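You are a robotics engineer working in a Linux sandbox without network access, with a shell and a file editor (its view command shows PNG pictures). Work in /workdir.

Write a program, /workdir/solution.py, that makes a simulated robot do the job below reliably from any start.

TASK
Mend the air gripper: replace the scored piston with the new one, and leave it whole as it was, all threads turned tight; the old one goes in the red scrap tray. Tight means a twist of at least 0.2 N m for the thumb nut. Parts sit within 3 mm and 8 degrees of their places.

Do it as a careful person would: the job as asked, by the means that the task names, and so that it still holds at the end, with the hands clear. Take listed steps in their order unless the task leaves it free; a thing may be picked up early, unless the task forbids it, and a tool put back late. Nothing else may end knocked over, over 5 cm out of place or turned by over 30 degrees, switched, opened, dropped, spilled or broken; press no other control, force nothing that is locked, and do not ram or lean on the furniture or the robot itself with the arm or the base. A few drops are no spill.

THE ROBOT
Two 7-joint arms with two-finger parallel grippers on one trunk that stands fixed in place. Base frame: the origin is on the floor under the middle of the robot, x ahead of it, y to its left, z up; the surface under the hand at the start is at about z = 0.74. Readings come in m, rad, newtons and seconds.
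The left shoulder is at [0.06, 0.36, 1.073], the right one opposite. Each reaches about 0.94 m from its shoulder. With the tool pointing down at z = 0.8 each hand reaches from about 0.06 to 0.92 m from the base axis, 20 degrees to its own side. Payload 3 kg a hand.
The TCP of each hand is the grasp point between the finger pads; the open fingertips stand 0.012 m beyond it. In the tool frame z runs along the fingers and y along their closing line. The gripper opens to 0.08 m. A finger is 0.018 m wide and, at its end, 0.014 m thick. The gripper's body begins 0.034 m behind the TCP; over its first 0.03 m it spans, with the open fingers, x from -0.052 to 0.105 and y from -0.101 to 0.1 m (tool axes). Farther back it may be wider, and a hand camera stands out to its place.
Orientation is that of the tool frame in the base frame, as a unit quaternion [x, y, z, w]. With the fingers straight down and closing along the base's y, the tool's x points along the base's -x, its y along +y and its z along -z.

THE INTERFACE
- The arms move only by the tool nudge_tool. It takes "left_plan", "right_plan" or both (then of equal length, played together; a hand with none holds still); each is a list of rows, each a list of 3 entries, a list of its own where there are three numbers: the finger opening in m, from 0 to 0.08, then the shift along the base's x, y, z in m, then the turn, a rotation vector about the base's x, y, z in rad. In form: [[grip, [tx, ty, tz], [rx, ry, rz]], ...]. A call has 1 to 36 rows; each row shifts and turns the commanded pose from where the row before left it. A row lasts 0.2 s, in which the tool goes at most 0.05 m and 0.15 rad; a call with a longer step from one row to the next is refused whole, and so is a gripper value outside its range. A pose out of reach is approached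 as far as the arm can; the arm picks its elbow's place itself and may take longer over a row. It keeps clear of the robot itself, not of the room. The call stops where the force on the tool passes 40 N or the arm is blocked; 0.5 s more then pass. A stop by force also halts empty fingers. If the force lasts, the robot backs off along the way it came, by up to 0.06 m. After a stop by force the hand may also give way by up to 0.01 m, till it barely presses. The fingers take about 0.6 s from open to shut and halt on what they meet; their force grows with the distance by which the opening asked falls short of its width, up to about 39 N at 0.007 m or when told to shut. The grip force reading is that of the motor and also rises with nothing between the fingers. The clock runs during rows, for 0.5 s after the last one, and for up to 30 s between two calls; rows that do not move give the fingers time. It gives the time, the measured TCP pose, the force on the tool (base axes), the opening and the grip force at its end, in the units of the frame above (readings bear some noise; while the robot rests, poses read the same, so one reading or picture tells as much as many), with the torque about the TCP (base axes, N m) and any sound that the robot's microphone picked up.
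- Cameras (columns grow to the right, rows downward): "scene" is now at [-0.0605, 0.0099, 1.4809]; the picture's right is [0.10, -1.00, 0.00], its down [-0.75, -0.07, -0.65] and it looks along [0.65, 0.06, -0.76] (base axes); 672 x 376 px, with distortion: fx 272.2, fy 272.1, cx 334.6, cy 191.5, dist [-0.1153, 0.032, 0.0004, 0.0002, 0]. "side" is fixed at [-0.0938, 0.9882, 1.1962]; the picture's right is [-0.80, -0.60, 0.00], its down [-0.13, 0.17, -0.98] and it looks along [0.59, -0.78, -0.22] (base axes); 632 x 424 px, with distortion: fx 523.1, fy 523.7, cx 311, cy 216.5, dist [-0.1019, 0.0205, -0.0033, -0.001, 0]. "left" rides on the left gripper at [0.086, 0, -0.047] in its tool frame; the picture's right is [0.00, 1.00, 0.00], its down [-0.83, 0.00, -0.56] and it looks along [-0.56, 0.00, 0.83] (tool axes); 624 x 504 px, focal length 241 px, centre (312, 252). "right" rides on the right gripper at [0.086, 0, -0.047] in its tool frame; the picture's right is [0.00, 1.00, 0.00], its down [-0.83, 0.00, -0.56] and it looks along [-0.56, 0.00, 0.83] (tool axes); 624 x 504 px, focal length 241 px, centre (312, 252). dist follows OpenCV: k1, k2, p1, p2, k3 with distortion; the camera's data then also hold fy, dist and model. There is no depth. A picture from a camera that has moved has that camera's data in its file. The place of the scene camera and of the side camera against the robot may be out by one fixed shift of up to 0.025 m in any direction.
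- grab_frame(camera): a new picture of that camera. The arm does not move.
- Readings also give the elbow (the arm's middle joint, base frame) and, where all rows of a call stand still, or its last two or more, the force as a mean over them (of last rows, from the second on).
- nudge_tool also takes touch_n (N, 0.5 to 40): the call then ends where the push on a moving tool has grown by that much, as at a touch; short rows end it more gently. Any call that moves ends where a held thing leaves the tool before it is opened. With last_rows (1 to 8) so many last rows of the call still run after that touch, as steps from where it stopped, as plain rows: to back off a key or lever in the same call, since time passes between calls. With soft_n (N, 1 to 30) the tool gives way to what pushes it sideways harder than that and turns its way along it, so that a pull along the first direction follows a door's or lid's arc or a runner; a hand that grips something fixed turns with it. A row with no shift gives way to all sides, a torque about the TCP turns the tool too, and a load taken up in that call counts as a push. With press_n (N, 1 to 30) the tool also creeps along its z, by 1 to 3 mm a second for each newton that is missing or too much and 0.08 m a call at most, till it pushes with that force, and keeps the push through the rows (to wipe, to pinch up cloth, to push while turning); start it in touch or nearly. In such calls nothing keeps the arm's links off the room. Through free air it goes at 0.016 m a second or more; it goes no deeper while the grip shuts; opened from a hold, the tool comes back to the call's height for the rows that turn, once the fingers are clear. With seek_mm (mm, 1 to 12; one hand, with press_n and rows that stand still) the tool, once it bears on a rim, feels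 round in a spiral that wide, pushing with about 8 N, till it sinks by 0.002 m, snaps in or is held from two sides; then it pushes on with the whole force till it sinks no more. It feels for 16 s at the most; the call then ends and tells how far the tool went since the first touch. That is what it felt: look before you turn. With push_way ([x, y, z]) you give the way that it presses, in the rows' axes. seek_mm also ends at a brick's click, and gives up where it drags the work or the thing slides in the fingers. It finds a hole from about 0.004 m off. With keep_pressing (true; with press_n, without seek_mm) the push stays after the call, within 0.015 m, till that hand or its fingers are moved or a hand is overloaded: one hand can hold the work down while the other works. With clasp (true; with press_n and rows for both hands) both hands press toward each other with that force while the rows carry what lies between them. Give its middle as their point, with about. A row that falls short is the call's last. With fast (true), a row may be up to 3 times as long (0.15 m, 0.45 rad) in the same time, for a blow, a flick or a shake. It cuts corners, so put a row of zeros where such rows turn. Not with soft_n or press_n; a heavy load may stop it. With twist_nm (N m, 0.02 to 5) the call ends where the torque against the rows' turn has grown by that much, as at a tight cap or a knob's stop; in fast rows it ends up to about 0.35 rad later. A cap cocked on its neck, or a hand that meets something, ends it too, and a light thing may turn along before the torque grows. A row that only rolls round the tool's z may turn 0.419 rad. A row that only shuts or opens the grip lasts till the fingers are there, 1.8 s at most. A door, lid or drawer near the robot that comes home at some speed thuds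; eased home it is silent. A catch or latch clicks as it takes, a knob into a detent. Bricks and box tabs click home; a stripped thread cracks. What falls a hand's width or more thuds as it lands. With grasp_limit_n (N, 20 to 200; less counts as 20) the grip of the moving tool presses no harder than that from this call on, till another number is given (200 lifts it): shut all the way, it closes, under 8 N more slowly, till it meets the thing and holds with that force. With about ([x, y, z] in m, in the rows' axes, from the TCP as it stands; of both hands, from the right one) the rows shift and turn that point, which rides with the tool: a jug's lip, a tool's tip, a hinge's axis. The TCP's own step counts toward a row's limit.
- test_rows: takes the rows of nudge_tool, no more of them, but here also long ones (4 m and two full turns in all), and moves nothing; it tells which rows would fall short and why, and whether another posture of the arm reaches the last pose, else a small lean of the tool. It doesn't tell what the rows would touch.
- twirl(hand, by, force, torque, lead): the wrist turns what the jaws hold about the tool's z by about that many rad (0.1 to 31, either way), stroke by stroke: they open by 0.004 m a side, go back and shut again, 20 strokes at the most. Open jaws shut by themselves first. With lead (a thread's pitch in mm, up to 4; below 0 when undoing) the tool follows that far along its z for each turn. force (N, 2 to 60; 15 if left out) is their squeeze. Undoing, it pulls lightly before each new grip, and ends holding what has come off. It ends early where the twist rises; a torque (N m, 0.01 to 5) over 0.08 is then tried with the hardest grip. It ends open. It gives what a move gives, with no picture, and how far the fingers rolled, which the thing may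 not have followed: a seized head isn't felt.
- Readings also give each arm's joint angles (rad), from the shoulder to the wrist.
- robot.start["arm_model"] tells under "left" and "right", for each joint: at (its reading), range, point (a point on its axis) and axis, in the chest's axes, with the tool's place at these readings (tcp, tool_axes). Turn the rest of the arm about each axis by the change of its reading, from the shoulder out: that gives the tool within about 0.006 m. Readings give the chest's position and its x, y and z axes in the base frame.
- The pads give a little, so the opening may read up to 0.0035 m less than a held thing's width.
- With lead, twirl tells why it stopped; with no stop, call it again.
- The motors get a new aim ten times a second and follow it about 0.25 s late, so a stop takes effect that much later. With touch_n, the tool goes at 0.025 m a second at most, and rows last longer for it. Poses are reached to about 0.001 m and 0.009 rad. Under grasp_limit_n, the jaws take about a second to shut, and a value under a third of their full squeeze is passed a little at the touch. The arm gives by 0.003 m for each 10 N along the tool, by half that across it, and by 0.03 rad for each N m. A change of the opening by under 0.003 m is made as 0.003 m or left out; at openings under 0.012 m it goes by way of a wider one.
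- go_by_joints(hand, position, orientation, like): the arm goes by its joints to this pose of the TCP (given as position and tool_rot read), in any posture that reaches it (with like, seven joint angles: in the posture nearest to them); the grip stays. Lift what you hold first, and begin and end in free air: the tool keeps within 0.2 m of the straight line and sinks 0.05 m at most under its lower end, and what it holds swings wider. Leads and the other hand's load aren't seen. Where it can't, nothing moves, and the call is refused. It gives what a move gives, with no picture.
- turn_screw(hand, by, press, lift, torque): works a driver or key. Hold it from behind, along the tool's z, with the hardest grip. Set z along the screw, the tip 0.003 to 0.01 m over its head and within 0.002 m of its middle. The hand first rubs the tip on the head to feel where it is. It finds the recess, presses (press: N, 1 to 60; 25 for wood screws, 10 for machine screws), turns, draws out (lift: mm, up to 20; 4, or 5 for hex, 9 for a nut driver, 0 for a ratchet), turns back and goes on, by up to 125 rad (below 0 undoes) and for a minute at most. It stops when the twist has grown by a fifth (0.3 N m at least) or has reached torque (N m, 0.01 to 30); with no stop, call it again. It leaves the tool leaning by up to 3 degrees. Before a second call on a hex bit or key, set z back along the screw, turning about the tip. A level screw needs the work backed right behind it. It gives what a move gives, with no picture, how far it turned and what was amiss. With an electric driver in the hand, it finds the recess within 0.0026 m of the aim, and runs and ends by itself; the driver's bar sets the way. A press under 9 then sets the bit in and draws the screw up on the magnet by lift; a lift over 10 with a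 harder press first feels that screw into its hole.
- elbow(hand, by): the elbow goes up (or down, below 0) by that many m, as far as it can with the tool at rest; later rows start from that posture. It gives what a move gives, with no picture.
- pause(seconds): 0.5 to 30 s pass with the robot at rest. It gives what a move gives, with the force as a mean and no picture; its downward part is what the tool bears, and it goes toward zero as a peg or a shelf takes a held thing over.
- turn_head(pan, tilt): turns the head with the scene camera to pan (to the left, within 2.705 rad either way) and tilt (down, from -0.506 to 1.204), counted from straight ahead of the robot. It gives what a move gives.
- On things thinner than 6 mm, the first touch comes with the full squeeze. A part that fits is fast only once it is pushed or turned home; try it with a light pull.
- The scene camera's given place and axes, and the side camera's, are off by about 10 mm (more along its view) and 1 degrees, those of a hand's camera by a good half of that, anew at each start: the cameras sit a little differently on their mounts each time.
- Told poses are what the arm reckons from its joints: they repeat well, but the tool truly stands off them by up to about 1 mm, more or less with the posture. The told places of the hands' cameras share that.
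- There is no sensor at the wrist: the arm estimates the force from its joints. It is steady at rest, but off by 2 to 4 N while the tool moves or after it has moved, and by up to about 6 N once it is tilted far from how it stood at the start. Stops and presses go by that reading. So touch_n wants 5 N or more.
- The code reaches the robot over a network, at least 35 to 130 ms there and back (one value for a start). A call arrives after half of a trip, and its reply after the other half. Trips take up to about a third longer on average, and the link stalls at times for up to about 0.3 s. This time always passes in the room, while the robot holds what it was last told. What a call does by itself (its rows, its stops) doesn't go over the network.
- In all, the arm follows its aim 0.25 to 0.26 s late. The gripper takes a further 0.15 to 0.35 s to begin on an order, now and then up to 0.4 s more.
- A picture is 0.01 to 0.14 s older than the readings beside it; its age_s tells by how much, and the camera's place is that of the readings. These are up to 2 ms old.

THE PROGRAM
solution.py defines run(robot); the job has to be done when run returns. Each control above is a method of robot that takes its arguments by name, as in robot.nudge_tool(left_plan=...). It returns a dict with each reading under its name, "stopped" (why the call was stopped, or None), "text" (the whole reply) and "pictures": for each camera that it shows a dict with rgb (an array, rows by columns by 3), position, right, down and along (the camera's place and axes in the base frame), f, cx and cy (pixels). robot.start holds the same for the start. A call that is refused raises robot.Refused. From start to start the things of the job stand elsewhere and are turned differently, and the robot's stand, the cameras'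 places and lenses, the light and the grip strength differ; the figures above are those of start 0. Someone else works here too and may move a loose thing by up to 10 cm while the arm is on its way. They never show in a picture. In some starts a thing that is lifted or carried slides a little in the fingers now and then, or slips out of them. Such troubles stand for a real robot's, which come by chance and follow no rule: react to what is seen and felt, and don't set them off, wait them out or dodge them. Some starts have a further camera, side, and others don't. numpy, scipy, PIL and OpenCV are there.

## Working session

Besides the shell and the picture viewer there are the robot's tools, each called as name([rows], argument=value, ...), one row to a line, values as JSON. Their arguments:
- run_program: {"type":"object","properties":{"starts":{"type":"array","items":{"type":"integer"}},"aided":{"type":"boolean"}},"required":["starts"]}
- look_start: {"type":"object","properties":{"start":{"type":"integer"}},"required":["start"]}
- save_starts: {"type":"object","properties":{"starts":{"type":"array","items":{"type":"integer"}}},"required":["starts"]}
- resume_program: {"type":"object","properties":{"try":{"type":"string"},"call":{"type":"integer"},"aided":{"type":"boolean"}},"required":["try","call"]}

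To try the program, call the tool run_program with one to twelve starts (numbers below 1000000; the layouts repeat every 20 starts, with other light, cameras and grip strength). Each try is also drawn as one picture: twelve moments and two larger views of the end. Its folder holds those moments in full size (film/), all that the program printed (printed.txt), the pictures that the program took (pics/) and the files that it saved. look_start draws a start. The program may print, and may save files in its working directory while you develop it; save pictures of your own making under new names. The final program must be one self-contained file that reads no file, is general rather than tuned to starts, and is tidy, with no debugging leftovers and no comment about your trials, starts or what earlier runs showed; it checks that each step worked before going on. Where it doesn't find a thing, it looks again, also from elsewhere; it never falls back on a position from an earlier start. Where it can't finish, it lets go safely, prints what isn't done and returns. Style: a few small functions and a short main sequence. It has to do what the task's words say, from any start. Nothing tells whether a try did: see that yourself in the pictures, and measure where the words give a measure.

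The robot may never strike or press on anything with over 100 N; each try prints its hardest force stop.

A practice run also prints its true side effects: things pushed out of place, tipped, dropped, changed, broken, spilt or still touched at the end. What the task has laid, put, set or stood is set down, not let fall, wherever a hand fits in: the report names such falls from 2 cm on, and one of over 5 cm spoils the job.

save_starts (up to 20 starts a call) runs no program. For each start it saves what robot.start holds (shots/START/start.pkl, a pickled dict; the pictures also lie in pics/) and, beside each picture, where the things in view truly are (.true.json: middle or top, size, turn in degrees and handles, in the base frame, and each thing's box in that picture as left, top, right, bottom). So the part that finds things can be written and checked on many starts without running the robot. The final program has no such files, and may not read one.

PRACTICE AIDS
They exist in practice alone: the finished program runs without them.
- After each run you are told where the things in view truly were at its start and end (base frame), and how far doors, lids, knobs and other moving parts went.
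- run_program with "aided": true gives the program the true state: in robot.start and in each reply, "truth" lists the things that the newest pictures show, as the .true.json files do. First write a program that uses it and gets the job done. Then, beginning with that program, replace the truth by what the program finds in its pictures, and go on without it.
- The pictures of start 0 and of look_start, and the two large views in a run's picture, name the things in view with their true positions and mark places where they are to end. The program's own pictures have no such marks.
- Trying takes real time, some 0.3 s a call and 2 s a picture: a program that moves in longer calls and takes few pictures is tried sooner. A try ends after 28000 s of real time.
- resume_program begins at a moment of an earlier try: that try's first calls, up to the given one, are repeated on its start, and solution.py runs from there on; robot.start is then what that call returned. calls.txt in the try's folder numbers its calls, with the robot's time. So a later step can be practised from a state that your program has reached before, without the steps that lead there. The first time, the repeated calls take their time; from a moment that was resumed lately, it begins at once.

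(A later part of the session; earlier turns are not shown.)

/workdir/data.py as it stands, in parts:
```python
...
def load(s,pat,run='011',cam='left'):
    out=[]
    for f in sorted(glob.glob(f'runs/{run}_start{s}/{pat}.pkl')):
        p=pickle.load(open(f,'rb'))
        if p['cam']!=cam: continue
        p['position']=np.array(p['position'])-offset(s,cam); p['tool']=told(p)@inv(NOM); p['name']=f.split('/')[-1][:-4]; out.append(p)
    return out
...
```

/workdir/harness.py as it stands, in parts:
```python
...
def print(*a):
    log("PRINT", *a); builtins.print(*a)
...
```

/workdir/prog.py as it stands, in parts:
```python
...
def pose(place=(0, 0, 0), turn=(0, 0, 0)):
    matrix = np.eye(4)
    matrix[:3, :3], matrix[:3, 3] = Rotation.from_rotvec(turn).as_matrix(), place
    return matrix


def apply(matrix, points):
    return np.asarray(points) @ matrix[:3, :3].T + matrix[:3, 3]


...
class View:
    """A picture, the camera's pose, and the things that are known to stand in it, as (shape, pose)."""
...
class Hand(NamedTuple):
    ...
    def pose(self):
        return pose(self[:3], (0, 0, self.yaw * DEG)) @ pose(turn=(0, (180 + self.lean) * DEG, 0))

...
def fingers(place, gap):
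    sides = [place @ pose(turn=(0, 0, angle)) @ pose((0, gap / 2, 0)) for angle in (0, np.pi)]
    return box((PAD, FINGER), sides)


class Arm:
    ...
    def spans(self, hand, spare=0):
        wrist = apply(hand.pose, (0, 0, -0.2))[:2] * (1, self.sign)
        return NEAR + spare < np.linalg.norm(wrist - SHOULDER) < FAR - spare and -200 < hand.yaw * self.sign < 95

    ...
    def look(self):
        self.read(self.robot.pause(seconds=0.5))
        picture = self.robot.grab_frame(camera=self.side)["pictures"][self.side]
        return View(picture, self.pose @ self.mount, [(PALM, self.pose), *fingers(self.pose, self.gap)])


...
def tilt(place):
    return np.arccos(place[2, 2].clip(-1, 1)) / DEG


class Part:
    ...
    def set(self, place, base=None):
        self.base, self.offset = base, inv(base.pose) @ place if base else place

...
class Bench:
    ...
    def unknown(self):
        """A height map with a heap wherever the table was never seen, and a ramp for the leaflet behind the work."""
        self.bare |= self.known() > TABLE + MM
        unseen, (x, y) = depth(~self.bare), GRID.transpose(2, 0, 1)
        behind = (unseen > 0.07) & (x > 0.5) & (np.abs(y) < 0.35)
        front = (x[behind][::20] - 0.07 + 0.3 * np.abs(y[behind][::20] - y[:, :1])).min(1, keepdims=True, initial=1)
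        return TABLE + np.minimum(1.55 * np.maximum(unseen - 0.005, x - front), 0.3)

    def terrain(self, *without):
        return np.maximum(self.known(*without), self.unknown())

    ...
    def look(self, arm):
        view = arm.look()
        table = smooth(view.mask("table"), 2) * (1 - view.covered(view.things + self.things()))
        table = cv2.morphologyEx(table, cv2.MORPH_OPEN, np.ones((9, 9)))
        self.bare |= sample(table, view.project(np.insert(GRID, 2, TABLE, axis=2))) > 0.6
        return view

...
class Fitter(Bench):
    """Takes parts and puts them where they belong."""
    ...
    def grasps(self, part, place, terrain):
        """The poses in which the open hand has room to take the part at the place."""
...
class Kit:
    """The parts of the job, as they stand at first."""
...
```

```bash
cd /workdir; cat src/e_arm.py src/f_bench.py
```

```text
# ---------------------------------------------------------------- the arms

WORK_YAW = -90
PITCH, TIGHT = 1.25 * MM, 0.3  # the studs' thread, and the torque for their nuts in N m
SHOULDER, NEAR, FAR = (0.06, 0.36), 0.32, 0.79  # the wrist has to keep between these distances from the shoulder
CAMERA = pose((0.086, 0, -0.047), (0, -34.2 * DEG, 0)) @ pose(turn=(0, 0, 90 * DEG))


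class Hand(NamedTuple):
    """A pose of the TCP, with its yaw and its lean about the closing line in degrees, and the opening."""
    x: float
    y: float
    z: float
    yaw: float = WORK_YAW
    lean: float = 0
    grip: float = 0.08

    @classmethod
    def at(cls, place, grip):
        yaw, lean = np.arctan2(-place[0, 1], place[1, 1]) / DEG, np.arctan2(place[2, 0], -place[2, 2]) / DEG
        return cls(*place[:3, 3], wrapped(yaw), lean, grip)

    @property
    def pose(self):
        return pose(self[:3], (0, 0, self.yaw * DEG)) @ pose(turn=(0, (180 + self.lean) * DEG, 0))

    def but(self, up=0, **changes):
        return self._replace(**{"z": self.z + up, **changes})

    def steps_to(self, goal, step, turn=8):
        change = np.subtract(goal, self)[:5]
        count = int(0.9999 * max(np.linalg.norm(change[:3]) / step, np.hypot(*change[3:]) / turn)) + 1
        return [Hand(*(self[:5] + change * (k + 1) / count), goal.grip) for k in range(count)]


def wrapped(yaw):
    return (yaw + 225) % 360 - 225


def fingers(place, gap):
    sides = [place @ pose(turn=(0, 0, angle)) @ pose((0, gap / 2, 0)) for angle in (0, np.pi)]
    return box((PAD, FINGER), sides)


class Arm:
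    def __init__(self, robot, side):
        self.robot, self.side = robot, side
        self.sign = 1 if side == "left" else -1
        self.rest, self.posture = Hand(0.35, 0.6 * self.sign, 1.1, yaw=0), list(robot.start[side + "_joint angles"])
        self.read(robot.start)
        self.aim, self.hand = self.pose, Hand.at(self.pose, min(self.gap, 0.08))
        # The fingers in the picture show how the camera really sits on its mount.
        view, own = View(robot.start["pictures"][side], CAMERA, []), [(PALM, pose()), *fingers(pose(), self.gap)]
        self.mount = inv(fit([view], own, [], pose(), (5, 5, 5, 0.3, 0.3, 0.3), (8, 8, 5, 5) + FINE).place) @ CAMERA

    def read(self, reply):
        own = {key[len(self.side) + 1:]: value for key, value in reply.items() if key.startswith(self.side)}
        self.pose = pose(own["position"], Rotation.from_quat(own["tool_rot"]).as_rotvec())
        self.force = np.linalg.norm(own["contact_force"])
        self.gap, self.squeeze = own["finger_gap"], own["gripper_force"]

    def holds(self):
        return self.hand.grip == 0 and self.gap > 0.005 and self.squeeze > 15

    def plan(self, hands):
        poses = [self.aim] + [hand.pose for hand in hands]
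        return {self.side + "_plan": [[float(hand.grip), (b - a)[:3, 3].tolist(), turn_of(b @ inv(a)).tolist()]
                                      for hand, a, b in zip(hands, poses, poses[1:])]}

    def move(self, *hands, step=0.045, turn=8, **stops):
        """Go through the poses, and tell whether something stopped the arm."""
        path = [self.hand]
        for hand in hands:
            path += path[-1].steps_to(hand, step, turn)
        while len(path) > 1:
            rows, path = path[:36], path[35:]
            reply = self.robot.nudge_tool(**self.plan(rows), **stops)
            self.read(reply)
            self.hand, self.aim = rows[-1], rows[-1].pose
            shift, turn = (self.pose - self.aim)[:3, 3], turn_of(self.pose @ inv(self.aim))
            if reply["stopped"] or np.linalg.norm(shift) > 0.015 or np.linalg.norm(turn) > 0.1:
                self.hand, self.aim = Hand.at(self.pose, 0 if self.squeeze > 15 else rows[-1].grip), self.pose
                return True
            if self.force < 5:  # the robot's commanded pose drifts, so keep track of it while nothing pushes
                self.aim = pose(turn=turn - 0.7 * turn.clip(-0.01, 0.01)) @ self.aim
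                self.aim[:3, 3] = self.pose[:3, 3] - 0.7 * shift.clip(-MM, MM)
        return False

    def seek(self):
        """Feel round for the way down, pressing lightly."""
        still = {self.side + "_plan": [[0, [0, 0, 0], [0, 0, 0]]] * 2}
        self.read(self.robot.nudge_tool(**still, press_n=8, seek_mm=3, push_way=[0, 0, -1]))
        self.hand, self.aim = Hand.at(self.pose, 0), self.pose

    def twirl(self):
        """Do up what the fingers hold by a quarter turn, and tell whether it has stood up to the torque."""
        reply = self.robot.twirl(hand=self.side, by=1.6, force=60, torque=TIGHT, lead=PITCH / MM)
        self.read(reply)
        self.hand, self.aim = Hand.at(self.pose, self.gap), self.pose
        return "torque asked" in (reply["stopped"] or "")

    def unwind(self):
        """Bring the arm, which has to be in free air, up and to its rest in the posture that it began with."""
        for hand in (self.hand.but(z=self.rest.z, lean=0), self.rest):
            place, turn = hand.pose[:3, 3].tolist(), Rotation.from_matrix(hand.pose[:3, :3]).as_quat().tolist()
            with contextlib.suppress(self.robot.Refused):
                self.read(self.robot.go_by_joints(hand=self.side, position=place, orientation=turn, like=self.posture))
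        self.hand, self.aim = Hand.at(self.pose, self.hand.grip), self.pose

    def spans(self, hand, spare=0):
        wrist = apply(hand.pose, (0, 0, -0.2))[:2] * (1, self.sign)
        return NEAR + spare < np.linalg.norm(wrist - SHOULDER) < FAR - spare and -200 < hand.yaw * self.sign < 95

    def reaches(self, hand):
        rows = [Hand(*np.add(self.hand, hand) / 2), hand]
        return "every row is in reach" in self.robot.test_rows(**self.plan(rows))["text"]

    def look(self):
        self.read(self.robot.pause(seconds=0.5))
        picture = self.robot.grab_frame(camera=self.side)["pictures"][self.side]
        return View(picture, self.pose @ self.mount, [(PALM, self.pose), *fingers(self.pose, self.gap)])


# ---------------------------------------------------------------- the bench and what stands on it

NOWHERE = pose((0, 0, -1))
CELL = 0.0025
GRID = np.dstack(np.meshgrid(np.arange(0.1, 1.1, CELL), np.arange(-0.7, 0.75, CELL)))
SURVEY = Hand(0.45, 0.15, 1.12, 0, 15), Hand(0.62, 0.22, 1.1, lean=20), Hand(0.5, -0.1, 1.1, lean=10)
FOUND, SURE = 0.42, 0.55  # how well a model has to match, as the best of many guesses and as the only one


def cells(points):
    return ((points[..., :2] - GRID[0, 0]) / CELL).round().clip(0, np.subtract(GRID.shape[1::-1], 1)).astype(np.int32)


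def widened(plan, margin):
    return cv2.dilate(plan, cv2.getStructuringElement(cv2.MORPH_ELLIPSE, (2 * round(margin / CELL) + 1,) * 2))


def depth(region):
    return cv2.distanceTransform(np.uint8(region), cv2.DIST_L2, 5) * CELL


def rise(terrain, points):
    """How far the points have to go up to clear the terrain."""
    column, row = cells(points).T
    return (terrain[row, column] - points[:, 2]).max()


def tilt(place):
    return np.arccos(place[2, 2].clip(-1, 1)) / DEG


class Part:
    """A thing whose pose is kept against its base, which is the room (None), another part or an arm.

    The seat is its place on the body, grip and width tell where the fingers take it (all in mm), turns is its
    symmetry about z, and falls are the turns in degrees by which it can come to lie.
    """

    def __init__(self, name, shape, seat=(0, 0, 0), grip=(0, 0, 0), width=0, turns=2, falls=(), heading=0):
        self.name, self.shape, self.turns, self.width = name, shape, turns, width * MM
        self.seat, self.grip = pose(np.multiply(seat, MM), (0, 0, heading * DEG)), np.multiply(grip, MM)
        self.rests = [pose(turn=np.multiply(fall, DEG)) for fall in ((0, 0, 0), *falls)]
        self.colours, self.height = shape.colours, shape.size.min() / 3  # what to search for, and how high up
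        self.base, self.offset, self.reversible = None, NOWHERE, False

    @property
    def pose(self):
        return self.base.pose @ self.offset if self.base else self.offset

    def set(self, place, base=None):
        self.base, self.offset = base, inv(base.pose) @ place if base else place

    def aligned(self, place, other):
        """The same place, turned as near to the other as the symmetry allows."""
        between, step = inv(place) @ other, 2 * np.pi / self.turns
        angle = np.arctan2(between[1, 0] - between[0, 1], between[0, 0] + between[1, 1])
        return place @ pose(turn=(0, 0, round(angle / step) * step))

    def apart(self, place, other):
        return np.linalg.norm(apply(self.aligned(place, other) - other, self.shape.bulk), axis=1).mean()

    def settled(self, place):
        """The plainest of the poses that look alike: upright if it nearly is, and on the table if it is that low."""
        if self.reversible and tilt(place) > 90:
            place = place @ pose(2 * self.shape.middle, (0, np.pi, 0))
        if tilt(place) < 4:
            (x, y, z), heading = place[:3, 3], np.arctan2(place[1, 0], place[0, 0])
            place = pose((x, y, z if z > TABLE + 0.002 else TABLE), (0, 0, heading))
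        return self.aligned(place, pose())


class Bench:
    """Knows where the parts and the bare table are, moves the hands over them, and finds what is missing."""

    def __init__(self, robot, kit):
        self.arms, self.parts, self.body = [Arm(robot, "left"), Arm(robot, "right")], kit.parts, kit.body
        self.bare = np.zeros(GRID.shape[:2], bool)

    def carried_by(self, base):
        return [part for part in self.parts if part.base is base]

    def seat(self, part):
        return self.body.pose @ part.seat

    def things(self, *without):
        return [(part.shape, part.pose) for part in self.parts
                if part not in without and part.base not in without and part.pose[2, 3] > 0]

    def known(self, *without):
        """The height map of the parts at rest."""
        heights = np.full(self.bare.shape, TABLE, np.float32)
        held = [part for arm in self.arms for part in self.carried_by(arm)]
        pieces = [apply(place, piece) for shape, place in self.things(*held, *without) for piece in shape.pieces]
        for corners in sorted(pieces, key=lambda corners: corners[:, 2].max()):
            cv2.fillConvexPoly(heights, cv2.convexHull(cells(corners)), corners[:, 2].max())
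        return heights

    def unknown(self):
        """A height map with a heap wherever the table was never seen, and a ramp for the leaflet behind the work."""
        self.bare |= self.known() > TABLE + MM
        unseen, (x, y) = depth(~self.bare), GRID.transpose(2, 0, 1)
        behind = (unseen > 0.07) & (x > 0.5) & (np.abs(y) < 0.35)
        front = (x[behind][::20] - 0.07 + 0.3 * np.abs(y[behind][::20] - y[:, :1])).min(1, keepdims=True, initial=1)
        return TABLE + np.minimum(1.55 * np.maximum(unseen - 0.005, x - front), 0.3)

    def terrain(self, *without):
        return np.maximum(self.known(*without), self.unknown())

    def bulk(self, arm, *gaps):
        """Points throughout the hand and its load, in the tool's frame."""
        own = [apply(place, shape.bulk) for gap in gaps for shape, place in fingers(pose((0, 0, 0.003)), gap)]
        load = [apply(part.offset, part.shape.bulk) for part in self.carried_by(arm)]
        return np.vstack([HOUSING.bulk + (0, 0, 0.003), *own, *load])

    def reaches(self, arm, hand):
        """Tell whether the arm gets to the pose. The other arm goes out of its way first."""
        if not arm.spans(hand):
            return False
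        for other in self.arms:
            if other is not arm and not np.allclose(other.hand[:2], other.rest[:2]):
                self.travel(other, other.rest)
        return arm.reaches(hand)

    def travel(self, arm, goal):
        """Go up, over everything and down to the goal, or as near as is clear. A load is carried low and slowly."""
        loaded = bool(self.carried_by(arm))
        margin, step = (0.01, 0.025) if loaded else (0.02, 0.04)
        terrain, bulk = widened(self.terrain(), 0.01) + margin, self.bulk(arm, arm.gap, goal.grip)
        path = [arm.hand] + arm.hand.steps_to(goal, step)
        floor = np.array([hand.z + rise(terrain, apply(hand.pose, bulk)) for hand in path])
        lowest = [TABLE if loaded else max(hand.z, TABLE + 0.12) for hand in path]
        floor[1:-1] = np.max([floor[:-2], floor[1:-1], floor[2:], lowest[1:-1]], axis=0)
        floor[0], floor[-1] = max(floor[0], arm.hand.z), max(floor[-1], goal.z)
        heights = np.minimum(np.maximum.accumulate(floor), np.maximum.accumulate(floor[::-1])[::-1])
        path = [hand.but(z=z) for hand, z in zip(path, heights)]
        if arm.move(path[0], step=0.008, touch_n=20) or arm.move(*path[1:]) if loaded else arm.move(*path):
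            raise Trouble(f"the {arm.side} hand was stopped on its way, or has lost its load")

    def look(self, arm):
        view = arm.look()
        table = smooth(view.mask("table"), 2) * (1 - view.covered(view.things + self.things()))
        table = cv2.morphologyEx(table, cv2.MORPH_OPEN, np.ones((9, 9)))
        self.bare |= sample(table, view.project(np.insert(GRID, 2, TABLE, axis=2))) > 0.6
        return view

    def look_from(self, hand):
        for arm in self.arms:
            if self.reaches(arm, hand):
                self.travel(arm, hand)
                return [self.look(arm)]
        return []

    def survey(self, shift=(0, 0)):
        return [view for hand in SURVEY for view in self.look_from(hand.but(x=hand.x + shift[0], y=hand.y + shift[1]))]

    def standing_out(self, part, views):
        """A plan of how much each place stands out in the part's colours, as a patch of about its size."""
        others, radius = self.things(part), part.shape.size.mean() / 3
        surface, hits, sights = np.dstack([GRID, self.known(part) + part.height]), 0, 0.2
        for view in views:
            pixels, alike = view.project(surface), view.covered(others + view.things, part.colours)
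            hit = view.mask(*part.colours) * (1 - alike)
            strange = sample(np.maximum(view.mask("table"), view.covered(others)), pixels) < 0.5
            small = depth(depth(strange) < 3 * radius) > 4.5 * radius if radius < 0.03 else 1
            hits += small * sample(hit, pixels)
            sights += small * sample(np.maximum(hit, 1 - view.covered(others + view.things)), pixels)
        in_reach = (np.linalg.norm(np.abs(GRID) - SHOULDER, axis=2) < FAR) & (GRID[..., 0] > 0.2)
        return (smooth(hits / sights, radius / CELL) - smooth(hits / sights, 3 * radius / CELL)) * in_reach

    def peak(self, part, plan):
        return np.dstack([GRID, self.known(part)]).reshape(-1, 3)[plan.argmax()]

    def fit_at_rest(self, views, part, guess, spread=(4, 4, 1, 0.3, 0.3, 5), blurs=FINE):
        items = [(part.shape, guess)] + [(rider.shape, guess @ rider.offset) for rider in self.carried_by(part)]
        return fit(views, items, self.things(part), pose(apply(guess, part.shape.middle)), spread, blurs)

    def weighed(self, part, found):
        """The fit, with less of a match where the part would float, or lie inside something other than its seat."""
        points, shape = apply(found.place, part.shape.bulk), part.shape
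        seated = (np.abs(apply(inv(self.seat(part)), points) - shape.middle) < shape.size / 2 + 0.003).all(1)
        inside = [other.contains(apply(inv(place), points)) & ~seated for other, place in self.things(part)]
        sunk = np.any(inside + [points[:, 2] < TABLE - 0.002], axis=0).mean()
        afloat = np.clip(-rise(self.known(part), points) / 0.01 - 0.3, 0, 1)
        buried = part.width and rise(self.unknown(), points) > shape.size.max()
        return found._replace(match=found.match - 0.5 * sunk - 0.2 * afloat - 0.2 * buried)

    def fit_anyhow(self, views, part, spot, guesses):
        """Fit the part near the spot in each way that it can stand or lie, and failing that in any way at all."""
        x, y, z = self.peak(part, self.standing_out(part, views) - 3 * np.linalg.norm(GRID - spot[:2], axis=2))
        usual = [pose(turn=(0, 0, heading * DEG)) @ rest for rest, heading in box(part.rests, range(0, 360, 30))
                 if heading * part.turns < 360 or 45 < tilt(rest) < 135]
        odd = [pose(turn=turn) for turn in Rotation.random(100, RANDOM).as_rotvec()]
        off, fits = max(12, part.shape.size.max() / MM / 7), []
        for turns, spread in ((usual, (off, off, 2, 4, 4, 10)), (odd, (off, off, 8, 15, 15, 15))):
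            for turned in turns:
                middle, lowest = apply(turned, part.shape.middle), apply(turned, part.shape.bulk)[:, 2].min()
                guesses += (pose((x - middle[0], y - middle[1], z - lowest)) @ turned,)
            rough = best_first(self.fit_at_rest(views, part, guess, spread, (8, 5, 5, 3)) for guess in guesses)
            fits += [self.weighed(part, self.fit_at_rest(views, part, found.place, (4, 4, 2, 4, 4, 4), blurs))
                     for found in rough[:6] for blurs in (FINE, FINE[2:])]
            best, guesses = best_first(fits)[0], ()
            if best.match > SURE:
                break
        return best._replace(place=self.fit_at_rest(views, part, part.settled(best.place), blurs=FINE[2:]).place)

    def examine(self, part, spot, *expected):
        """Look at a spot from two sides. Gives the best fit of the part there."""
        above = Hand(*spot).but(up=0.07 + part.shape.size.max() / 3)
        sides = (view for yaw in (0, WORK_YAW, -45, -135, 45) for view in self.look_from(above.but(yaw=yaw)))
        views = list(itertools.islice(sides, 2))
        if np.linalg.norm(self.seat(part)[:2, 3] - spot[:2]) < 0.06:
            expected += (self.seat(part),)
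        fits = [(self.weighed(part, self.fit_at_rest(views, part, guess)), guess) for guess in expected]
        unmoved = [found for found, guess in fits if part.apart(found.place, guess) < 0.004]
        found = best_first(unmoved or [Fit(NOWHERE)])[0]
        if views and found.match < SURE:
            return better(found, self.fit_anyhow(views, part, spot, expected))
        return found

    def sightings(self, part, views):
        """Examine the place where the part was left, and then the whole bench, from other places each time."""
        if part.pose is not NOWHERE:
            yield self.examine(part, apply(part.pose, part.shape.middle), part.pose)
        for shift in ((0, 0), (-0.08, 0.1), (0.05, -0.1)):
            plan, views = self.standing_out(part, views or self.survey(shift)), None
            for _ in range(3):
                spot = self.peak(part, plan) + (0, 0, part.height)
                yield self.examine(part, spot)
                plan[np.linalg.norm(GRID - spot[:2], axis=2) < 0.05] = -1

    def find(self, part, views=None):
        """A weak match in a new place counts only if a few more looks show nothing better."""
        for count, best in enumerate(itertools.accumulate(self.sightings(part, views), better)):
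            if best.match > (SURE if count < 3 and part.apart(best.place, part.pose) > 0.004 else FOUND):
                return part.set(part.settled(best.place))
        raise Trouble(f"the {part.name} cannot be found")

    def locate(self, part):
        """See where the part is now. If it has moved far, look again there."""
        before = part.pose
        self.find(part)
        if np.linalg.norm(apply(part.pose - before, part.shape.middle)[:2]) > 0.03:
            self.find(part)
```

```bash
cd /workdir; grep -n 'PRINT Trying again\|INJECT' runs/037_start175/log.txt | tail -24; for n in $(grep -n 'PRINT Trying again' runs/037_start175/log.txt | tail -3 | head -2 | cut -d: -f1); do echo ------ $n; sed -n "$((n-12)),$((n+6))p" runs/037_start175/log.txt | cut -c1-330; done
```

```text
458:PRINT Trying again: the left hand was stopped on its way, or has lost its load.
502:INJECT at row 0 of 2 lift
504:PRINT Trying again: the left hand was stopped on its way, or has lost its load.
593:INJECT at row 9 of 11 across
595:PRINT Trying again: the left hand was stopped on its way, or has lost its load.
635:PRINT Trying again: the fingers have not closed on the jaw.
741:INJECT at row 6 of 16 across
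743:PRINT Trying again: the left hand was stopped on its way, or has lost its load.
779:INJECT at row 16 of 17 across
781:PRINT Trying again: the left hand was stopped on its way, or has lost its load.
980:INJECT at row 9 of 12 across
982:PRINT Trying again: the left hand was stopped on its way, or has lost its load.
1054:INJECT at row 0 of 2 across
1056:PRINT Trying again: the right hand was stopped on its way, or has lost its load.
1090:INJECT at row 11 of 12 across
1092:PRINT Trying again: the left hand was stopped on its way, or has lost its load.
1144:INJECT at row 2 of 3 lift
1146:PRINT Trying again: the left hand was stopped on its way, or has lost its load.
1180:INJECT at row 5 of 11 across
1182:PRINT Trying again: the left hand was stopped on its way, or has lost its load.
1255:PRINT Trying again: the left hand was stopped on its way, or has lost its load.
1356:PRINT Trying again: the left hand was stopped on its way, or has lost its load.
1389:INJECT at row 2 of 11 across
1391:PRINT Trying again: the left hand was stopped on its way, or has lost its load.
------ 1255
  examine cover plate [439 224 744]
    . c1209 t=2134.6 l p=[438.7 224.6 871.6] e=[-0.2 0.6 0.5] y0 l0 F=[0 0 1] gap=80.0 sq=0  
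   pic 181 c1211
    . c1213 t=2139.2 l p=[439.1 224.1 871.3] e=[0.2 0.1 0.2] y-90 l0 F=[0 0 -0] gap=80.0 sq=0  
   pic 182 c1215
  fit 0.95 moved 0.4 cover plate at [439 224 744] h0 t0 ERR [0.0 -1.0 0.3] true y-90.0 t0
  examined -> 0.95 cover plate at [439 224 744] h0 t0 ERR [0.0 -1.0 0.3] true y-90.0 t0
 found cover plate at [439 224 744] h0 t0 ERR [0.0 -0.9 0.0] true y-90.0 t0
    . c1217 t=2147.0 l p=[488.8 241.3 794.9] e=[0.6 0.4 -0.2] y89 l50 F=[-0 -2 1] gap=44.0 sq=0  
    . c1218 t=2149.1 l p=[489.0 241.1 763.2] e=[0.8 0.2 0.0] y89 l50 F=[1 1 0] gap=44.0 sq=0  
    . c1219 t=2150.2 l p=[489.0 241.0 763.3] e=[0.8 0.1 0.1] y89 l50 F=[1 1 0] gap=23.8 sq=43  
    . c1221 t=2152.0 l p=[488.0 240.7 782.0] e=[-0.2 -0.2 -0.0] y89 l50 F=[-0 -1 -1] gap=0.0 sq=30  STOP stopped in row 4 (left hand): the held thing left the tool; the comman
PRINT Trying again: the left hand was stopped on its way, or has lost its load.
    . c1222 t=2153.4 l p=[488.0 240.7 782.0] e=[0.0 0.0 0.0] y89 l50 F=[-0 -1 -1] gap=20.0 sq=0  
    . c1223 t=2156.1 l p=[488.0 241.3 1100.0] e=[0.0 0.6 0.0] y89 l50 F=[-1 -1 0] gap=20.0 sq=0  
    . c1224 t=2159.9 l p=[350.1 599.8 1099.7] e=[0.1 -0.2 -0.3] y0 l0 F=[-1 -2 -0] gap=20.0 sq=0  
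  unwind from [-0.42 -0.57 -0.24 2.54 -0.14 1.17 -0.57] t=2159.9
  UNWOUND left [350.1 599.8 1099.8] [-0.28 -0.60 -0.36 2.53 -0.22 1.18 -0.50] t=2161.7 None
    . c1227 t=2162.9 r p=[350.0 -600.4 1099.7] e=[0.0 -0.4 -0.3] y0 l0 F=[-1 -2 -2] gap=79.8 sq=0  
------ 1356
  examine jaw [390 -35 779]
    . c1305 t=2314.6 l p=[389.4 -33.5 875.3] e=[-0.5 1.3 0.3] y0 l0 F=[-1 0 -1] gap=79.4 sq=0  
   pic 198 c1307
    . c1309 t=2319.2 l p=[389.7 -34.8 875.4] e=[-0.2 -0.0 0.4] y-90 l0 F=[-0 0 -0] gap=79.4 sq=0  
   pic 199 c1311
  fit 0.80 moved 0.3 jaw at [390 -35 779] h0 t0 ERR [-0.1 0.1 0.2] true y90.0 t0
  examined -> 0.80 jaw at [390 -35 779] h0 t0 ERR [-0.1 0.1 0.2] true y90.0 t0
 found jaw at [390 -35 779] h0 t0 ERR [-0.1 0.2 0.0] true y90.0 t0
    . c1313 t=2326.7 l p=[272.0 -111.5 828.5] e=[-1.3 -0.1 0.2] y90 l50 F=[0 -1 0] gap=43.5 sq=0  
    . c1314 t=2330.4 l p=[272.8 -111.8 755.1] e=[-0.5 -0.4 0.2] y90 l50 F=[-1 1 -0] gap=43.5 sq=0  
    . c1315 t=2332.3 l p=[273.0 -111.6 755.0] e=[-0.3 -0.2 0.1] y90 l50 F=[-1 1 -0] gap=23.9 sq=43  
    . c1317 t=2334.7 l p=[273.2 -111.5 791.0] e=[-0.1 -0.1 -27.3] y90 l50 F=[0 -0 0] gap=0.0 sq=33  STOP stopped in row 6 (left hand): the held thing left the tool; the comman
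PRINT Trying again: the left hand was stopped on its way, or has lost its load.
    . c1318 t=2336.1 l p=[273.1 -111.6 790.9] e=[-0.1 -0.1 -0.1] y90 l50 F=[-0 -0 -0] gap=20.0 sq=0  
    . c1319 t=2338.6 l p=[273.1 -111.5 1099.9] e=[-0.1 0.0 -0.1] y90 l50 F=[1 -2 -1] gap=20.0 sq=0  
    . c1320 t=2343.2 l p=[350.5 599.6 1100.0] e=[0.5 -0.4 0.0] y0 l0 F=[1 0 1] gap=20.0 sq=0  
  unwind from [0.61 -1.15 -0.95 2.46 -0.84 1.59 0.06] t=2343.2
  UNWOUND left [349.9 600.2 1100.0] [-0.26 -0.60 -0.38 2.53 -0.23 1.19 -0.50] t=2346.2 None
    . c1323 t=2347.4 r p=[349.8 -599.5 1100.4] e=[-0.2 0.5 0.4] y0 l0 F=[0 -1 -1] gap=79.8 sq=0  
```

```bash
cd /workdir; cat t46.py; cat harness.py | head -150
```

```text
import pickle,glob,sys,time,numpy as np,prog as S
np.set_printoptions(suppress=True,precision=3,linewidth=160)
run,last,idx=sys.argv[1],int(sys.argv[2]),int(sys.argv[3])
class Robot:
    start=pickle.load(open('/workdir/shots/15/start.pkl','rb'))
kit=S.Kit(); f=S.Fitter(Robot(),kit)
for n in list(range(1,last+1))[::2]+[last]:
    d=pickle.load(open(f'runs/{run}/{n:03d}.pkl','rb'))
    for p,P in zip(kit.parts,d['poses']): p.base,p.offset=None,P
    v=S.View(d,d['camera'],[(S.PALM,d['tool']),*S.fingers(d['tool'],d['gap'])])
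    f.look(type('A',(),{'look':lambda s:v})()); f.unknown()
part=kit.parts[idx]; print(part.name,part.pose[:3,3],S.tilt(part.pose))
t=time.time(); G=list(f.grasps(part,part.pose,f.terrain())); print('grasps',[(np.round(h[2:5],3),[a.spans(h) for a in f.arms]) for h in G],time.time()-t)
t=time.time(); P=sorted(f.pushes(part),reverse=True); print('pushes',len(P),time.time()-t)
for g,a,b in P[:12]: print(round(g,2),np.round(a,3),np.round(b[:3],3))


# ================= development harness
import builtins, pickle, time, traceback, functools
def log(*a):
    with open("log.txt", "a") as f: builtins.print(*a, file=f)
def print(*a):
    log("PRINT", *a); builtins.print(*a)
fv = lambda v, n=1: '[' + ' '.join(f'{x:.{n}f}' for x in v) + ']'
DEV = dict(truth=[], n=0, calls=0, time=0, fitter=None, depth=0)
TN = {'thumb nut': ('thumb nut', .021), 'cover plate': ('cover plate', .008), 'guide plate': ('guide plate', .034), 'jaw': ('gripper jaw', .078),
      'new piston': ('new piston', .06), 'scored piston': ('scored piston', .06), 'wedge': ('brass wedge', .017), 'scrap tray': ('red scrap tray', .035), 'air gripper': ('cover plate', .188)}
def err(part, place=None):
    place = part.pose if place is None else place
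    name, h = TN[part.name]; c = apply(place, (0, 0, h / 2))
    L = [t for t in DEV['truth'] if t['name'] == name]
    s = f"{part.name} at {fv(c*1000,0)} h{np.degrees(np.arctan2(place[1,0],place[0,0])):.0f} t{tilt(place):.0f}"
    if not L: return s
    t = min(L, key=lambda t: np.linalg.norm(t['centre'] - c))
    return s + f" ERR {fv((c - t['centre'])*1000)} true y{t['yaw']} t{t['tilt']}"
class Spy:
    def __init__(s, robot): s.r = robot; s.start = robot.start; s.Refused = robot.Refused
    def __getattr__(s, k):
        def call(**kw):
            rep = k == 'nudge_tool' and DEV.get('drop') and inject(s.r, kw) or getattr(s.r, k)(**kw); DEV['calls'] += 1
            if rep.get('truth'): DEV['truth'] = rep['truth']
            DEV['time'] = rep.get('time', DEV['time']); DEV['last'] = rep
            if k == 'test_rows' and 'every row' not in rep['text']: log('   test_rows:', rep['text'][:200].replace('\n', ' '))
            return rep
        return call
DROP = 0
def inject(robot, kw):
    if DEV['drop'] == 'across' and 'touch_n' in kw: return None
    DEV['drop'] = None; key = [k for k in kw if k.endswith('_plan')][0]; rows = kw[key]; gap = DEV['fitter'].arms[key[0] == 'r'].gap
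    k = int(DEV['rng'].integers(len(rows)))
    rows = rows[:k] + [[min(gap + 0.008, 0.08), t, w] for g, t, w in rows[k:k + 3]]
    log(f"INJECT at row {k} of {len(kw[key])} {'lift' if 'touch_n' in kw else 'across'}")
    robot.nudge_tool(**dict(kw, **{key: rows})); DEV['calls'] += 2
    robot.nudge_tool(**{key: [[rows[-1][0], [0, 0, 0], [0, 0, 0]]] * 2})
    return dict(robot.nudge_tool(**{key: [[0, [0, 0, 0], [0, 0, 0]]]}), stopped='injected')
def arm_drop(s, arm, goal):
    if s.carried_by(arm) and DEV['rng'].random() < DROP: DEV['drop'] = 'lift' if DEV['rng'].random() < 0.2 else 'across'
def wrap(cls, name, after=None, before=None):
    f = getattr(cls, name)
    @functools.wraps(f)
    def g(*a, **k):
        try: before and before(*a, **k)
        except Exception as e: log('HOOK', name, repr(e))
        r = f(*a, **k)
        try: after and after(r, *a, **k)
        except Exception as e: log('HOOK', name, repr(e))
        return r
    setattr(cls, name, g)
def moved(r, arm, *hands, **k):
    l = DEV['last']; h = hands[-1]
    heard = [x for x in l['text'].split('\n') if x.startswith('heard')]
    log(f"    . c{DEV['calls']} t={DEV['time']} {arm.side[0]} p={fv(arm.pose[:3,3]*1000)} e={fv((arm.pose[:3,3]-h[:3])*1000)} y{h.yaw:.0f} l{h.lean:.0f} F={fv(l[arm.side+'_contact_force'],0)} gap={arm.gap*1000:.1f} sq={arm.squeeze:.0f} {heard or ''}", ('STOP ' + str(l['stopped'])[:70]) if r else '')
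def looked(v, arm):
    DEV['n'] += 1; f = DEV['fitter']
    pickle.dump(dict(rgb=v.rgb, f=v.focal, cx=v.centre[0], cy=v.centre[1], camera=v.camera, tool=arm.pose, gap=arm.gap, truth=DEV['truth'], poses=[p.pose for p in f.parts], call=DEV['calls']), open(f"{DEV['n']:03d}.pkl", 'wb'))
    log(f"   pic {DEV['n']} c{DEV['calls']}")
wrap(Bench, 'travel', lambda *a: DEV.update(drop=None), arm_drop)
wrap(Arm, 'move', moved); wrap(Arm, 'look', looked)
wrap(Fitter, '__init__', lambda r, s, *a: DEV.update(fitter=s))
wrap(Bench, 'fit_at_rest', lambda r, s, views, part, guess, *a, **k: a or k or log(f"  fit {r.match:.2f} moved {part.apart(r.place, guess)*1000:.1f} {err(part, r.place)}"))
wrap(Bench, 'examine', lambda r, s, part, *a: log(f"  examined -> {r.match:.2f} {err(part, r.place)}"), lambda s, part, spot, *a: log(f"  examine {part.name} {fv(spot*1000,0)}"))
wrap(Bench, 'find', lambda r, s, part, *a: log(f" found {err(part)}"))
wrap(Bench, 'survey', None, lambda s, *a: log(" SURVEY"))
wrap(Fitter, 'seen_in_hand', lambda r, s, arm, part, m: len(m) > 9 and log(f"  CLOSED {DEV['fits'][-22]:.2f} vs {max(DEV['fits'][-21:][:9] + DEV['fits'][-9:]):.2f} by {part.apart(r, part.pose)*1000:.1f} {err(part)}"))
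wrap(Bench, 'fit_anyhow', lambda r, s, views, part, *a: log(f"  anyhow {r.match:.2f} {err(part, r.place)}"))
wrap(Fitter, 'bring', None, lambda s, part, base=None, beneath=(): log(f"BRING {part.name} -> {base and base.name} t={DEV['time']} c{DEV['calls']} wall={time.time()-DEV['t0']:.0f}"))
wrap(Fitter, 'has_slid', lambda r, s, arm, part: log(f"  hold {'SLID' if r else 'ok'} {DEV['fits'][-10]:.2f} vs {max(DEV['fits'][-9:]):.2f} by {part.apart(part.pose, arm.pose @ DEV['off'])*1000:.1f} {err(part)}"), lambda s, arm, part: DEV.update(off=part.offset))
wrap(Arm, 'seek', lambda r, arm: log(f"  SEEK to {fv(arm.pose[:3,3]*1000)} {str(DEV['last']['stopped'])[:110]}"))
DEV['fits'] = []
_fit = fit
def fit(*a, **k):
    r = _fit(*a, **k); DEV['fits'].append(r.match + (0.6 * a[0][0].filled(a[1][0][0], r.place) if a[4][3] == 0 else 0)); return r
wrap(Fitter, 'lower', lambda r, s, arm, part, hand, w: log(f"  lowered {'ok' if r else 'BLOCKED'} short {(arm.pose[2,3]-hand.z)*1000:.1f}"))
wrap(Arm, 'twirl', lambda r, arm: log(f"  twirl {r} rolled {DEV['last'].get('fingers rolled')} yaw {arm.hand.yaw:.0f} t={DEV['time']} {str(DEV['last']['stopped'])[:60]}"))
wrap(Fitter, 'push_clear', lambda r, s, part, *m: log(f"  PUSHED {r} {len(m)} {err(part)}"))
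wrap(Fitter, 'make_room', None, lambda s, part: log(f"  MAKE_ROOM {part.name}: {[o.name for o in s.neighbours(part)]}"))
wrap(Fitter, 'take_stock', None, lambda s, part, b: log(f"  STOCK {part.name}: {[o.name for o in s.neighbours(part)]}"))
wrap(Arm, 'unwind', lambda r, arm: log(f"  UNWOUND {arm.side} {fv(arm.pose[:3,3]*1000)} {fv(DEV['last'][arm.side+'_joint angles'],2)} t={DEV['time']} {DEV['last']['stopped']}"), lambda arm: log(f"  unwind from {fv(DEV['last'].get(arm.side+'_joint angles',[]),2)} t={DEV['time']}"))
wrap(Fitter, 'true_up', lambda r, s: log(f"TRUE_UP {fv(s.body.pose[:3,3]*1000)} {turn_of(s.body.pose)[2]/DEG:.2f} n={[len(v)//2 for v in s.studs.values()]}"), lambda s: log(f"before {fv(s.body.pose[:3,3]*1000)} {turn_of(s.body.pose)[2]/DEG:.2f}"))
_run = run
def run(robot):
    DEV['t0'] = time.time(); DEV['rng'] = np.random.default_rng(int(robot.start['pictures']['left']['rgb'].sum()))
    try: _run(Spy(robot))
    except Exception as e: log(traceback.format_exc()); print("CRASH", repr(e))
    log('END', DEV['time'], 'calls', DEV['calls'], 'wall', round(time.time() - DEV['t0']), 'cpu', round(time.process_time()))
```

```bash
cd /workdir; cat prog.py | head -20; cat build.py; ls runs/037_start148/*.pkl | tail -3; grep -n 'pic \|found jaw\|hold \|lowered\| l p=\| r p=' runs/037_start148/log.txt | tail -60 | cut -c1-150
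```

```text
"""Mend the air gripper: take it apart, change the piston and build it up again.

Every part has a model of a few convex pieces. The models are fitted to the hand cameras' pictures to find the
parts, in the fingers too, and make the height map by which grasps, routes and places to put things are chosen.
"""
import contextlib
import itertools
from typing import NamedTuple

import cv2
import numpy as np
from scipy.spatial import ConvexHull, distance
from scipy.spatial.transform import Rotation

TABLE = 0.74
MM, DEG = 0.001, np.pi / 180
RANDOM = np.random.default_rng(0)
inv = np.linalg.inv


import sys,glob
src=''.join(open(f).read() for f in sorted(glob.glob('/workdir/src/*.py')))
open('/workdir/prog.py','w').write(src)
open('/workdir/solution.py','w').write(src+''.join(open('/workdir/'+f).read() for f in sys.argv[1:]))
print(len(src.split('\n')),'lines; longest',max(map(len,src.split('\n'))))
runs/037_start148/087.pkl
runs/037_start148/088.pkl
runs/037_start148/089.pkl
662:    . c649 t=1176.7 l p=[500.3 -187.2 792.4] e=[0.5 0.4 -0.0] y7 l12 F=[1 2 -0] gap=43.9 sq=0  
663:    . c650 t=1179.0 l p=[499.3 -187.2 755.0] e=[-0.5 0.4 0.6] y7 l12 F=[1 2 2] gap=43.9 sq=0  
664:    . c651 t=1180.9 l p=[500.1 -187.3 754.5] e=[0.3 0.3 0.1] y7 l12 F=[-1 2 2] gap=20.1 sq=41  
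665:    . c653 t=1182.3 l p=[499.7 -187.6 765.8] e=[-0.1 0.0 -0.3] y7 l12 F=[-0 1 -3] gap=20.1 sq=41  
667:    . c656 t=1185.9 l p=[483.1 -197.4 790.2] e=[23.1 12.6 -10.8] y-1 l-40 F=[-2 1 0] gap=0.0 sq=32  STOP injected
669:    . c657 t=1187.2 l p=[483.1 -197.4 790.3] e=[0.0 0.0 0.1] y4 l-10 F=[-2 1 0] gap=20.1 sq=0  
670:    . c658 t=1190.0 l p=[482.3 -196.6 1099.7] e=[-0.8 0.8 -0.3] y4 l-10 F=[-1 1 0] gap=20.1 sq=0  
671:    . c659 t=1195.2 l p=[349.9 600.3 1099.4] e=[-0.1 0.3 -0.6] y0 l0 F=[0 1 1] gap=20.1 sq=0  
674:    . c662 t=1198.7 r p=[349.9 -600.0 1100.0] e=[-0.1 0.0 0.0] y-0 l-0 F=[-1 -1 -0] gap=79.9 sq=0  
675:    . c663 t=1199.8 r p=[349.9 -600.0 1100.0] e=[-0.1 0.0 0.0] y0 l0 F=[-1 -0 -0] gap=79.9 sq=0  
679:    . c666 t=1202.5 r p=[349.9 -600.1 1100.0] e=[-0.1 -0.1 0.0] y0 l0 F=[0 0 -1] gap=79.9 sq=0  
680:    . c668 t=1208.7 l p=[473.6 -205.1 877.7] e=[1.1 -1.1 -0.3] y0 l-0 F=[0 3 1] gap=79.9 sq=0  
681:   pic 82 c670
682:    . c672 t=1214.0 l p=[473.2 -204.9 878.3] e=[0.7 -0.9 0.3] y-90 l0 F=[1 2 1] gap=79.9 sq=0  
683:   pic 83 c674
687: found jaw at [477 -197 751] h-68 t90 ERR [-1.3 1.3 -1.4] true y-81.0 t90
689:    . c676 t=1228.3 l p=[488.3 -188.6 797.3] e=[-0.2 -0.0 -0.1] y10 l25 F=[-0 1 3] gap=43.6 sq=0  
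690:    . c677 t=1231.4 l p=[488.0 -188.9 758.2] e=[-0.5 -0.3 -0.1] y10 l25 F=[-0 2 2] gap=43.6 sq=0  
691:    . c678 t=1233.2 l p=[488.8 -188.9 758.3] e=[0.3 -0.3 -0.0] y10 l25 F=[0 2 2] gap=20.1 sq=41  
692:    . c680 t=1234.7 l p=[487.9 -188.5 772.6] e=[-0.6 0.1 -0.6] y10 l25 F=[0 2 -2] gap=20.1 sq=41  
693:    . c681 t=1237.4 l p=[449.4 -190.5 806.0] e=[-0.6 -0.5 0.2] y-1 l-40 F=[-0 2 -3] gap=19.8 sq=41  
694:   pic 84 c683
695:  hold ok 0.97 vs 1.01 by 0.0 jaw at [451 -197 791] h-180 t25 ERR [0.2 2.5 -1.2] true y-92.0 t25
696:    . c684 t=1242.1 l p=[449.8 -190.4 794.7] e=[-0.2 -0.4 8.9] y-1 l-40 F=[0 2 -1] gap=19.8 sq=41  STOP stopped in row 11 (left hand): the force o
697:  lowered ok short -1.1
698:    . c685 t=1243.5 l p=[449.9 -190.4 794.8] e=[0.1 0.0 0.1] y-2 l-40 F=[0 2 2] gap=39.9 sq=0  
700:    . c687 t=1246.0 l p=[451.2 -196.1 875.3] e=[0.1 0.2 -0.2] y0 l0 F=[1 2 1] gap=79.9 sq=0  
701:   pic 85 c689
702:    . c691 t=1250.6 l p=[451.6 -196.7 875.4] e=[0.5 -0.4 -0.1] y-90 l0 F=[-0 2 3] gap=79.9 sq=0  
703:   pic 86 c693
707: found jaw at [472 -196 751] h-71 t91 ERR [-1.2 1.3 -0.5] true y-84.0 t90
709:    . c695 t=1263.5 l p=[483.5 -188.6 798.0] e=[-0.5 -0.4 -0.1] y-173 l-12 F=[-1 2 1] gap=43.9 sq=0  
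710:    . c696 t=1266.0 l p=[483.7 -188.9 754.6] e=[-0.3 -0.7 0.2] y-173 l-12 F=[1 2 2] gap=43.9 sq=0  
711:    . c697 t=1268.0 l p=[484.7 -188.3 755.6] e=[0.7 -0.1 1.2] y-173 l-12 F=[1 2 5] gap=20.1 sq=41  
712:    . c699 t=1269.6 l p=[485.0 -188.0 766.9] e=[1.0 0.2 -0.4] y-173 l-12 F=[-0 1 -3] gap=20.1 sq=41  
713:    . c700 t=1272.3 l p=[470.5 -181.0 805.1] e=[0.5 -1.0 0.4] y-135 l50 F=[0 1 -1] gap=19.8 sq=42  
714:   pic 87 c702
715:  hold ok 0.72 vs 0.78 by 0.0 jaw at [473 -187 790] h-130 t29 ERR [-2.5 2.0 -0.5] true y-45.0 t28
716:    . c703 t=1277.1 l p=[470.3 -180.2 793.1] e=[0.3 -0.2 8.4] y-135 l50 F=[3 3 -1] gap=19.8 sq=41  STOP stopped in row 12 (left hand): the force o
717:  lowered ok short -1.6
718:    . c704 t=1278.5 l p=[470.4 -180.2 793.2] e=[0.1 0.0 0.1] y-135 l50 F=[4 3 1] gap=39.9 sq=0  
720:    . c706 t=1283.5 l p=[472.4 -185.4 874.8] e=[-0.0 0.9 -0.3] y0 l0 F=[1 1 0] gap=79.9 sq=0  
721:   pic 88 c708
722:    . c710 t=1288.1 l p=[472.0 -186.7 875.3] e=[-0.4 -0.4 0.2] y-90 l0 F=[1 1 0] gap=79.9 sq=0  
723:   pic 89 c712
727: found jaw at [483 -174 751] h-113 t89 ERR [-1.5 1.0 -0.8] true y-36.0 t90
729:    . c714 t=1302.3 l p=[485.5 -159.0 798.3] e=[0.2 1.0 0.2] y54 l25 F=[1 3 0] gap=43.9 sq=0  
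730:    . c715 t=1304.8 l p=[485.1 -160.0 755.0] e=[-0.2 -0.0 -0.3] y54 l25 F=[-1 2 3] gap=43.9 sq=0  
731:    . c716 t=1306.6 l p=[485.1 -159.9 755.3] e=[-0.2 0.1 -0.0] y54 l25 F=[-0 -0 3] gap=20.1 sq=41  
732:    . c718 t=1308.3 l p=[485.2 -160.0 775.5] e=[-0.1 -0.0 0.2] y54 l25 F=[-0 2 -2] gap=20.1 sq=41  
734:    . c721 t=1313.1 l p=[474.6 -181.6 801.6] e=[4.6 8.4 -2.3] y-0 l-40 F=[1 1 1] gap=0.0 sq=32  STOP injected
736:    . c722 t=1314.4 l p=[474.6 -181.6 801.6] e=[0.0 0.0 0.0] y15 l-22 F=[1 1 0] gap=20.1 sq=0  
737:    . c723 t=1317.3 l p=[474.2 -181.3 1100.6] e=[-0.4 0.3 0.6] y15 l-22 F=[1 2 1] gap=20.1 sq=0  
738:    . c724 t=1322.5 l p=[350.1 600.4 1099.0] e=[0.1 0.4 -1.0] y0 l0 F=[0 1 2] gap=20.1 sq=0  
741:    . c727 t=1326.3 r p=[350.2 -599.7 1100.2] e=[0.2 0.3 0.2] y0 l0 F=[-1 1 -1] gap=79.9 sq=0  
742:    . c728 t=1327.5 r p=[350.2 -599.7 1100.2] e=[0.2 0.3 0.2] y0 l0 F=[-1 0 -1] gap=79.9 sq=0  
746:    . c731 t=1330.2 l p=[349.8 599.7 1100.3] e=[0.2 -0.2 0.3] y-0 l0 F=[1 4 1] gap=20.1 sq=0  
747:    . c732 t=1331.3 l p=[350.7 599.5 1100.2] e=[0.7 -0.5 0.2] y0 l0 F=[-0 3 1] gap=20.1 sq=0  
750:    . c735 t=1334.1 r p=[350.3 -599.8 1100.1] e=[0.1 -0.1 0.1] y-0 l-0 F=[-1 1 -1] gap=79.9 sq=0  
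751:    . c736 t=1335.2 r p=[350.3 -599.8 1100.1] e=[0.3 0.2 0.1] y0 l0 F=[-1 1 -1] gap=79.9 sq=0  
```

```bash
cd /workdir; python3 build.py harness.py; cat > t48.py <<'EOF'
import pickle,glob,sys,time,numpy as np,prog as S, cv2
np.set_printoptions(suppress=True,precision=3,linewidth=160)
run,last,idx=sys.argv[1],int(sys.argv[2]),int(sys.argv[3])
class Robot:
    start=pickle.load(open('/workdir/shots/15/start.pkl','rb'))
kit=S.Kit(); f=S.Fitter(Robot(),kit)
for n in list(range(1,last+1))[::2]+[last]:
    d=pickle.load(open(f'runs/{run}/{n:03d}.pkl','rb'))
    for p,P in zip(kit.parts,d['poses']): p.base,p.offset=None,P
    v=S.View(d,d['camera'],[(S.PALM,d['tool']),*S.fingers(d['tool'],d['gap'])])
    f.look(type('A',(),{'look':lambda s:v})()); f.unknown()
part=kit.parts[idx]; print(part.name,part.pose[:3,3],S.tilt(part.pose))
pickle.dump((f.bare,[p.pose for p in kit.parts]),open('/tmp/state48.pkl','wb'))
t=time.time(); G=list(f.grasps(part,part.pose,f.terrain())); print('grasps',[(np.round(h[2:5],3),[a.spans(h) for a in f.arms]) for h in G],time.time()-t)
T=f.terrain(); im=cv2.applyColorMap(np.uint8(np.clip((T-S.TABLE)/0.12,0,1)*255),cv2.COLORMAP_JET)
im=im.transpose(1,0,2)[::-1,::-1]; im=cv2.resize(np.ascontiguousarray(im),None,fx=1.5,fy=1.5,interpolation=cv2.INTER_NEAREST)
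cv2.imwrite('v/terr.png',im)
EOF
timeout 300 python3 t48.py 037_start148 82 7
```

```text
1048 lines; longest 119
jaw [ 0.437 -0.207  0.767] 67.50099609334076
grasps [(array([0.787, 3.91 , 0.   ]), [np.True_, np.True_]), (array([ 0.787,  3.91 , 12.   ]), [np.True_, np.True_]), (array([  0.787,   3.91 , -12.   ]), [np.True_, np.True_]), (array([ 0.787,  3.91 , 25.   ]), [np.True_, np.True_]), (array([  0.787,   3.91 , -25.   ]), [np.True_, np.True_]), (array([ 0.787,  3.91 , 38.   ]), [np.True_, np.True_]), (array([ 0.787,  3.91 , 50.   ]), [np.False_, np.True_]), (array([   0.787, -176.09 ,    0.   ]), [np.True_, np.False_]), (array([   0.787, -176.09 ,   12.   ]), [np.True_, np.False_]), (array([   0.787, -176.09 ,  -12.   ]), [np.True_, np.False_]), (array([   0.787, -176.09 ,   25.   ]), [np.True_, np.False_]), (array([   0.787, -176.09 ,  -25.   ]), [np.True_, np.False_]), (array([   0.787, -176.09 ,   38.   ]), [np.True_, np.False_]), (array([   0.79, -176.09,   50.  ]), [np.True_, np.False_])] 0.0122528076171875
```

```bash
cd /workdir; cat > t49.py <<'EOF'
import pickle,glob,sys,time,numpy as np,prog as S, cv2
np.set_printoptions(suppress=True,precision=3,linewidth=160)
class Robot:
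    start=pickle.load(open('/workdir/shots/15/start.pkl','rb'))
kit=S.Kit(); f=S.Fitter(Robot(),kit)
f.bare,poses=pickle.load(open('/tmp/state48.pkl','rb'))
for p,P in zip(kit.parts,poses): p.base,p.offset=None,P
part=kit.parts[7]
R=S.pose(turn=(0,0,10*S.DEG))@S.pose(turn=(0,np.pi/2,0))@S.pose(turn=(0,0,np.pi))
P=S.pose(np.array([0.477,-0.197,0.752])-S.apply(R,(0,0,0.039)))@R
part.set(P)
for h in f.grasps(part,part.pose,f.terrain()): print(np.round(h,3),[bool(a.spans(h)) for a in f.arms])
for p in kit.parts: print(p.name,p.pose[:3,3])
EOF
timeout 300 python3 t49.py
```

```text
[ 0.489 -0.189  0.753 10.     0.     0.044] [True, True]
[ 0.489 -0.189  0.754 10.    12.     0.044] [True, True]
[  0.489  -0.189   0.754  10.    -12.      0.044] [True, True]
[ 0.489 -0.189  0.758 10.    25.     0.044] [True, True]
[  0.489  -0.189   0.756  10.    -25.      0.044] [True, True]
[   0.489   -0.189    0.753 -170.       0.       0.044] [True, False]
[   0.489   -0.189    0.754 -170.      12.       0.044] [True, False]
[   0.489   -0.189    0.754 -170.     -12.       0.044] [True, False]
[   0.489   -0.189    0.755 -170.      25.       0.044] [True, False]
[   0.489   -0.189    0.758 -170.     -25.       0.044] [True, False]
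[   0.489   -0.189    0.756 -170.      38.       0.044] [True, False]
air gripper [ 0.569 -0.     0.74 ]
scrap tray [ 0.56  -0.341  0.74 ]
new piston [0.31  0.248 0.74 ]
scored piston [ 0.569 -0.     0.764]
guide plate [ 0.569 -0.     0.796]
wedge [ 0.569 -0.     0.811]
jaw [0.368 0.005 0.74 ]
jaw [ 0.439 -0.204  0.752]
cover plate [0.446 0.237 0.74 ]
thumb nut [0.37 0.09 0.74]
thumb nut [ 0.37 -0.1   0.74]
```

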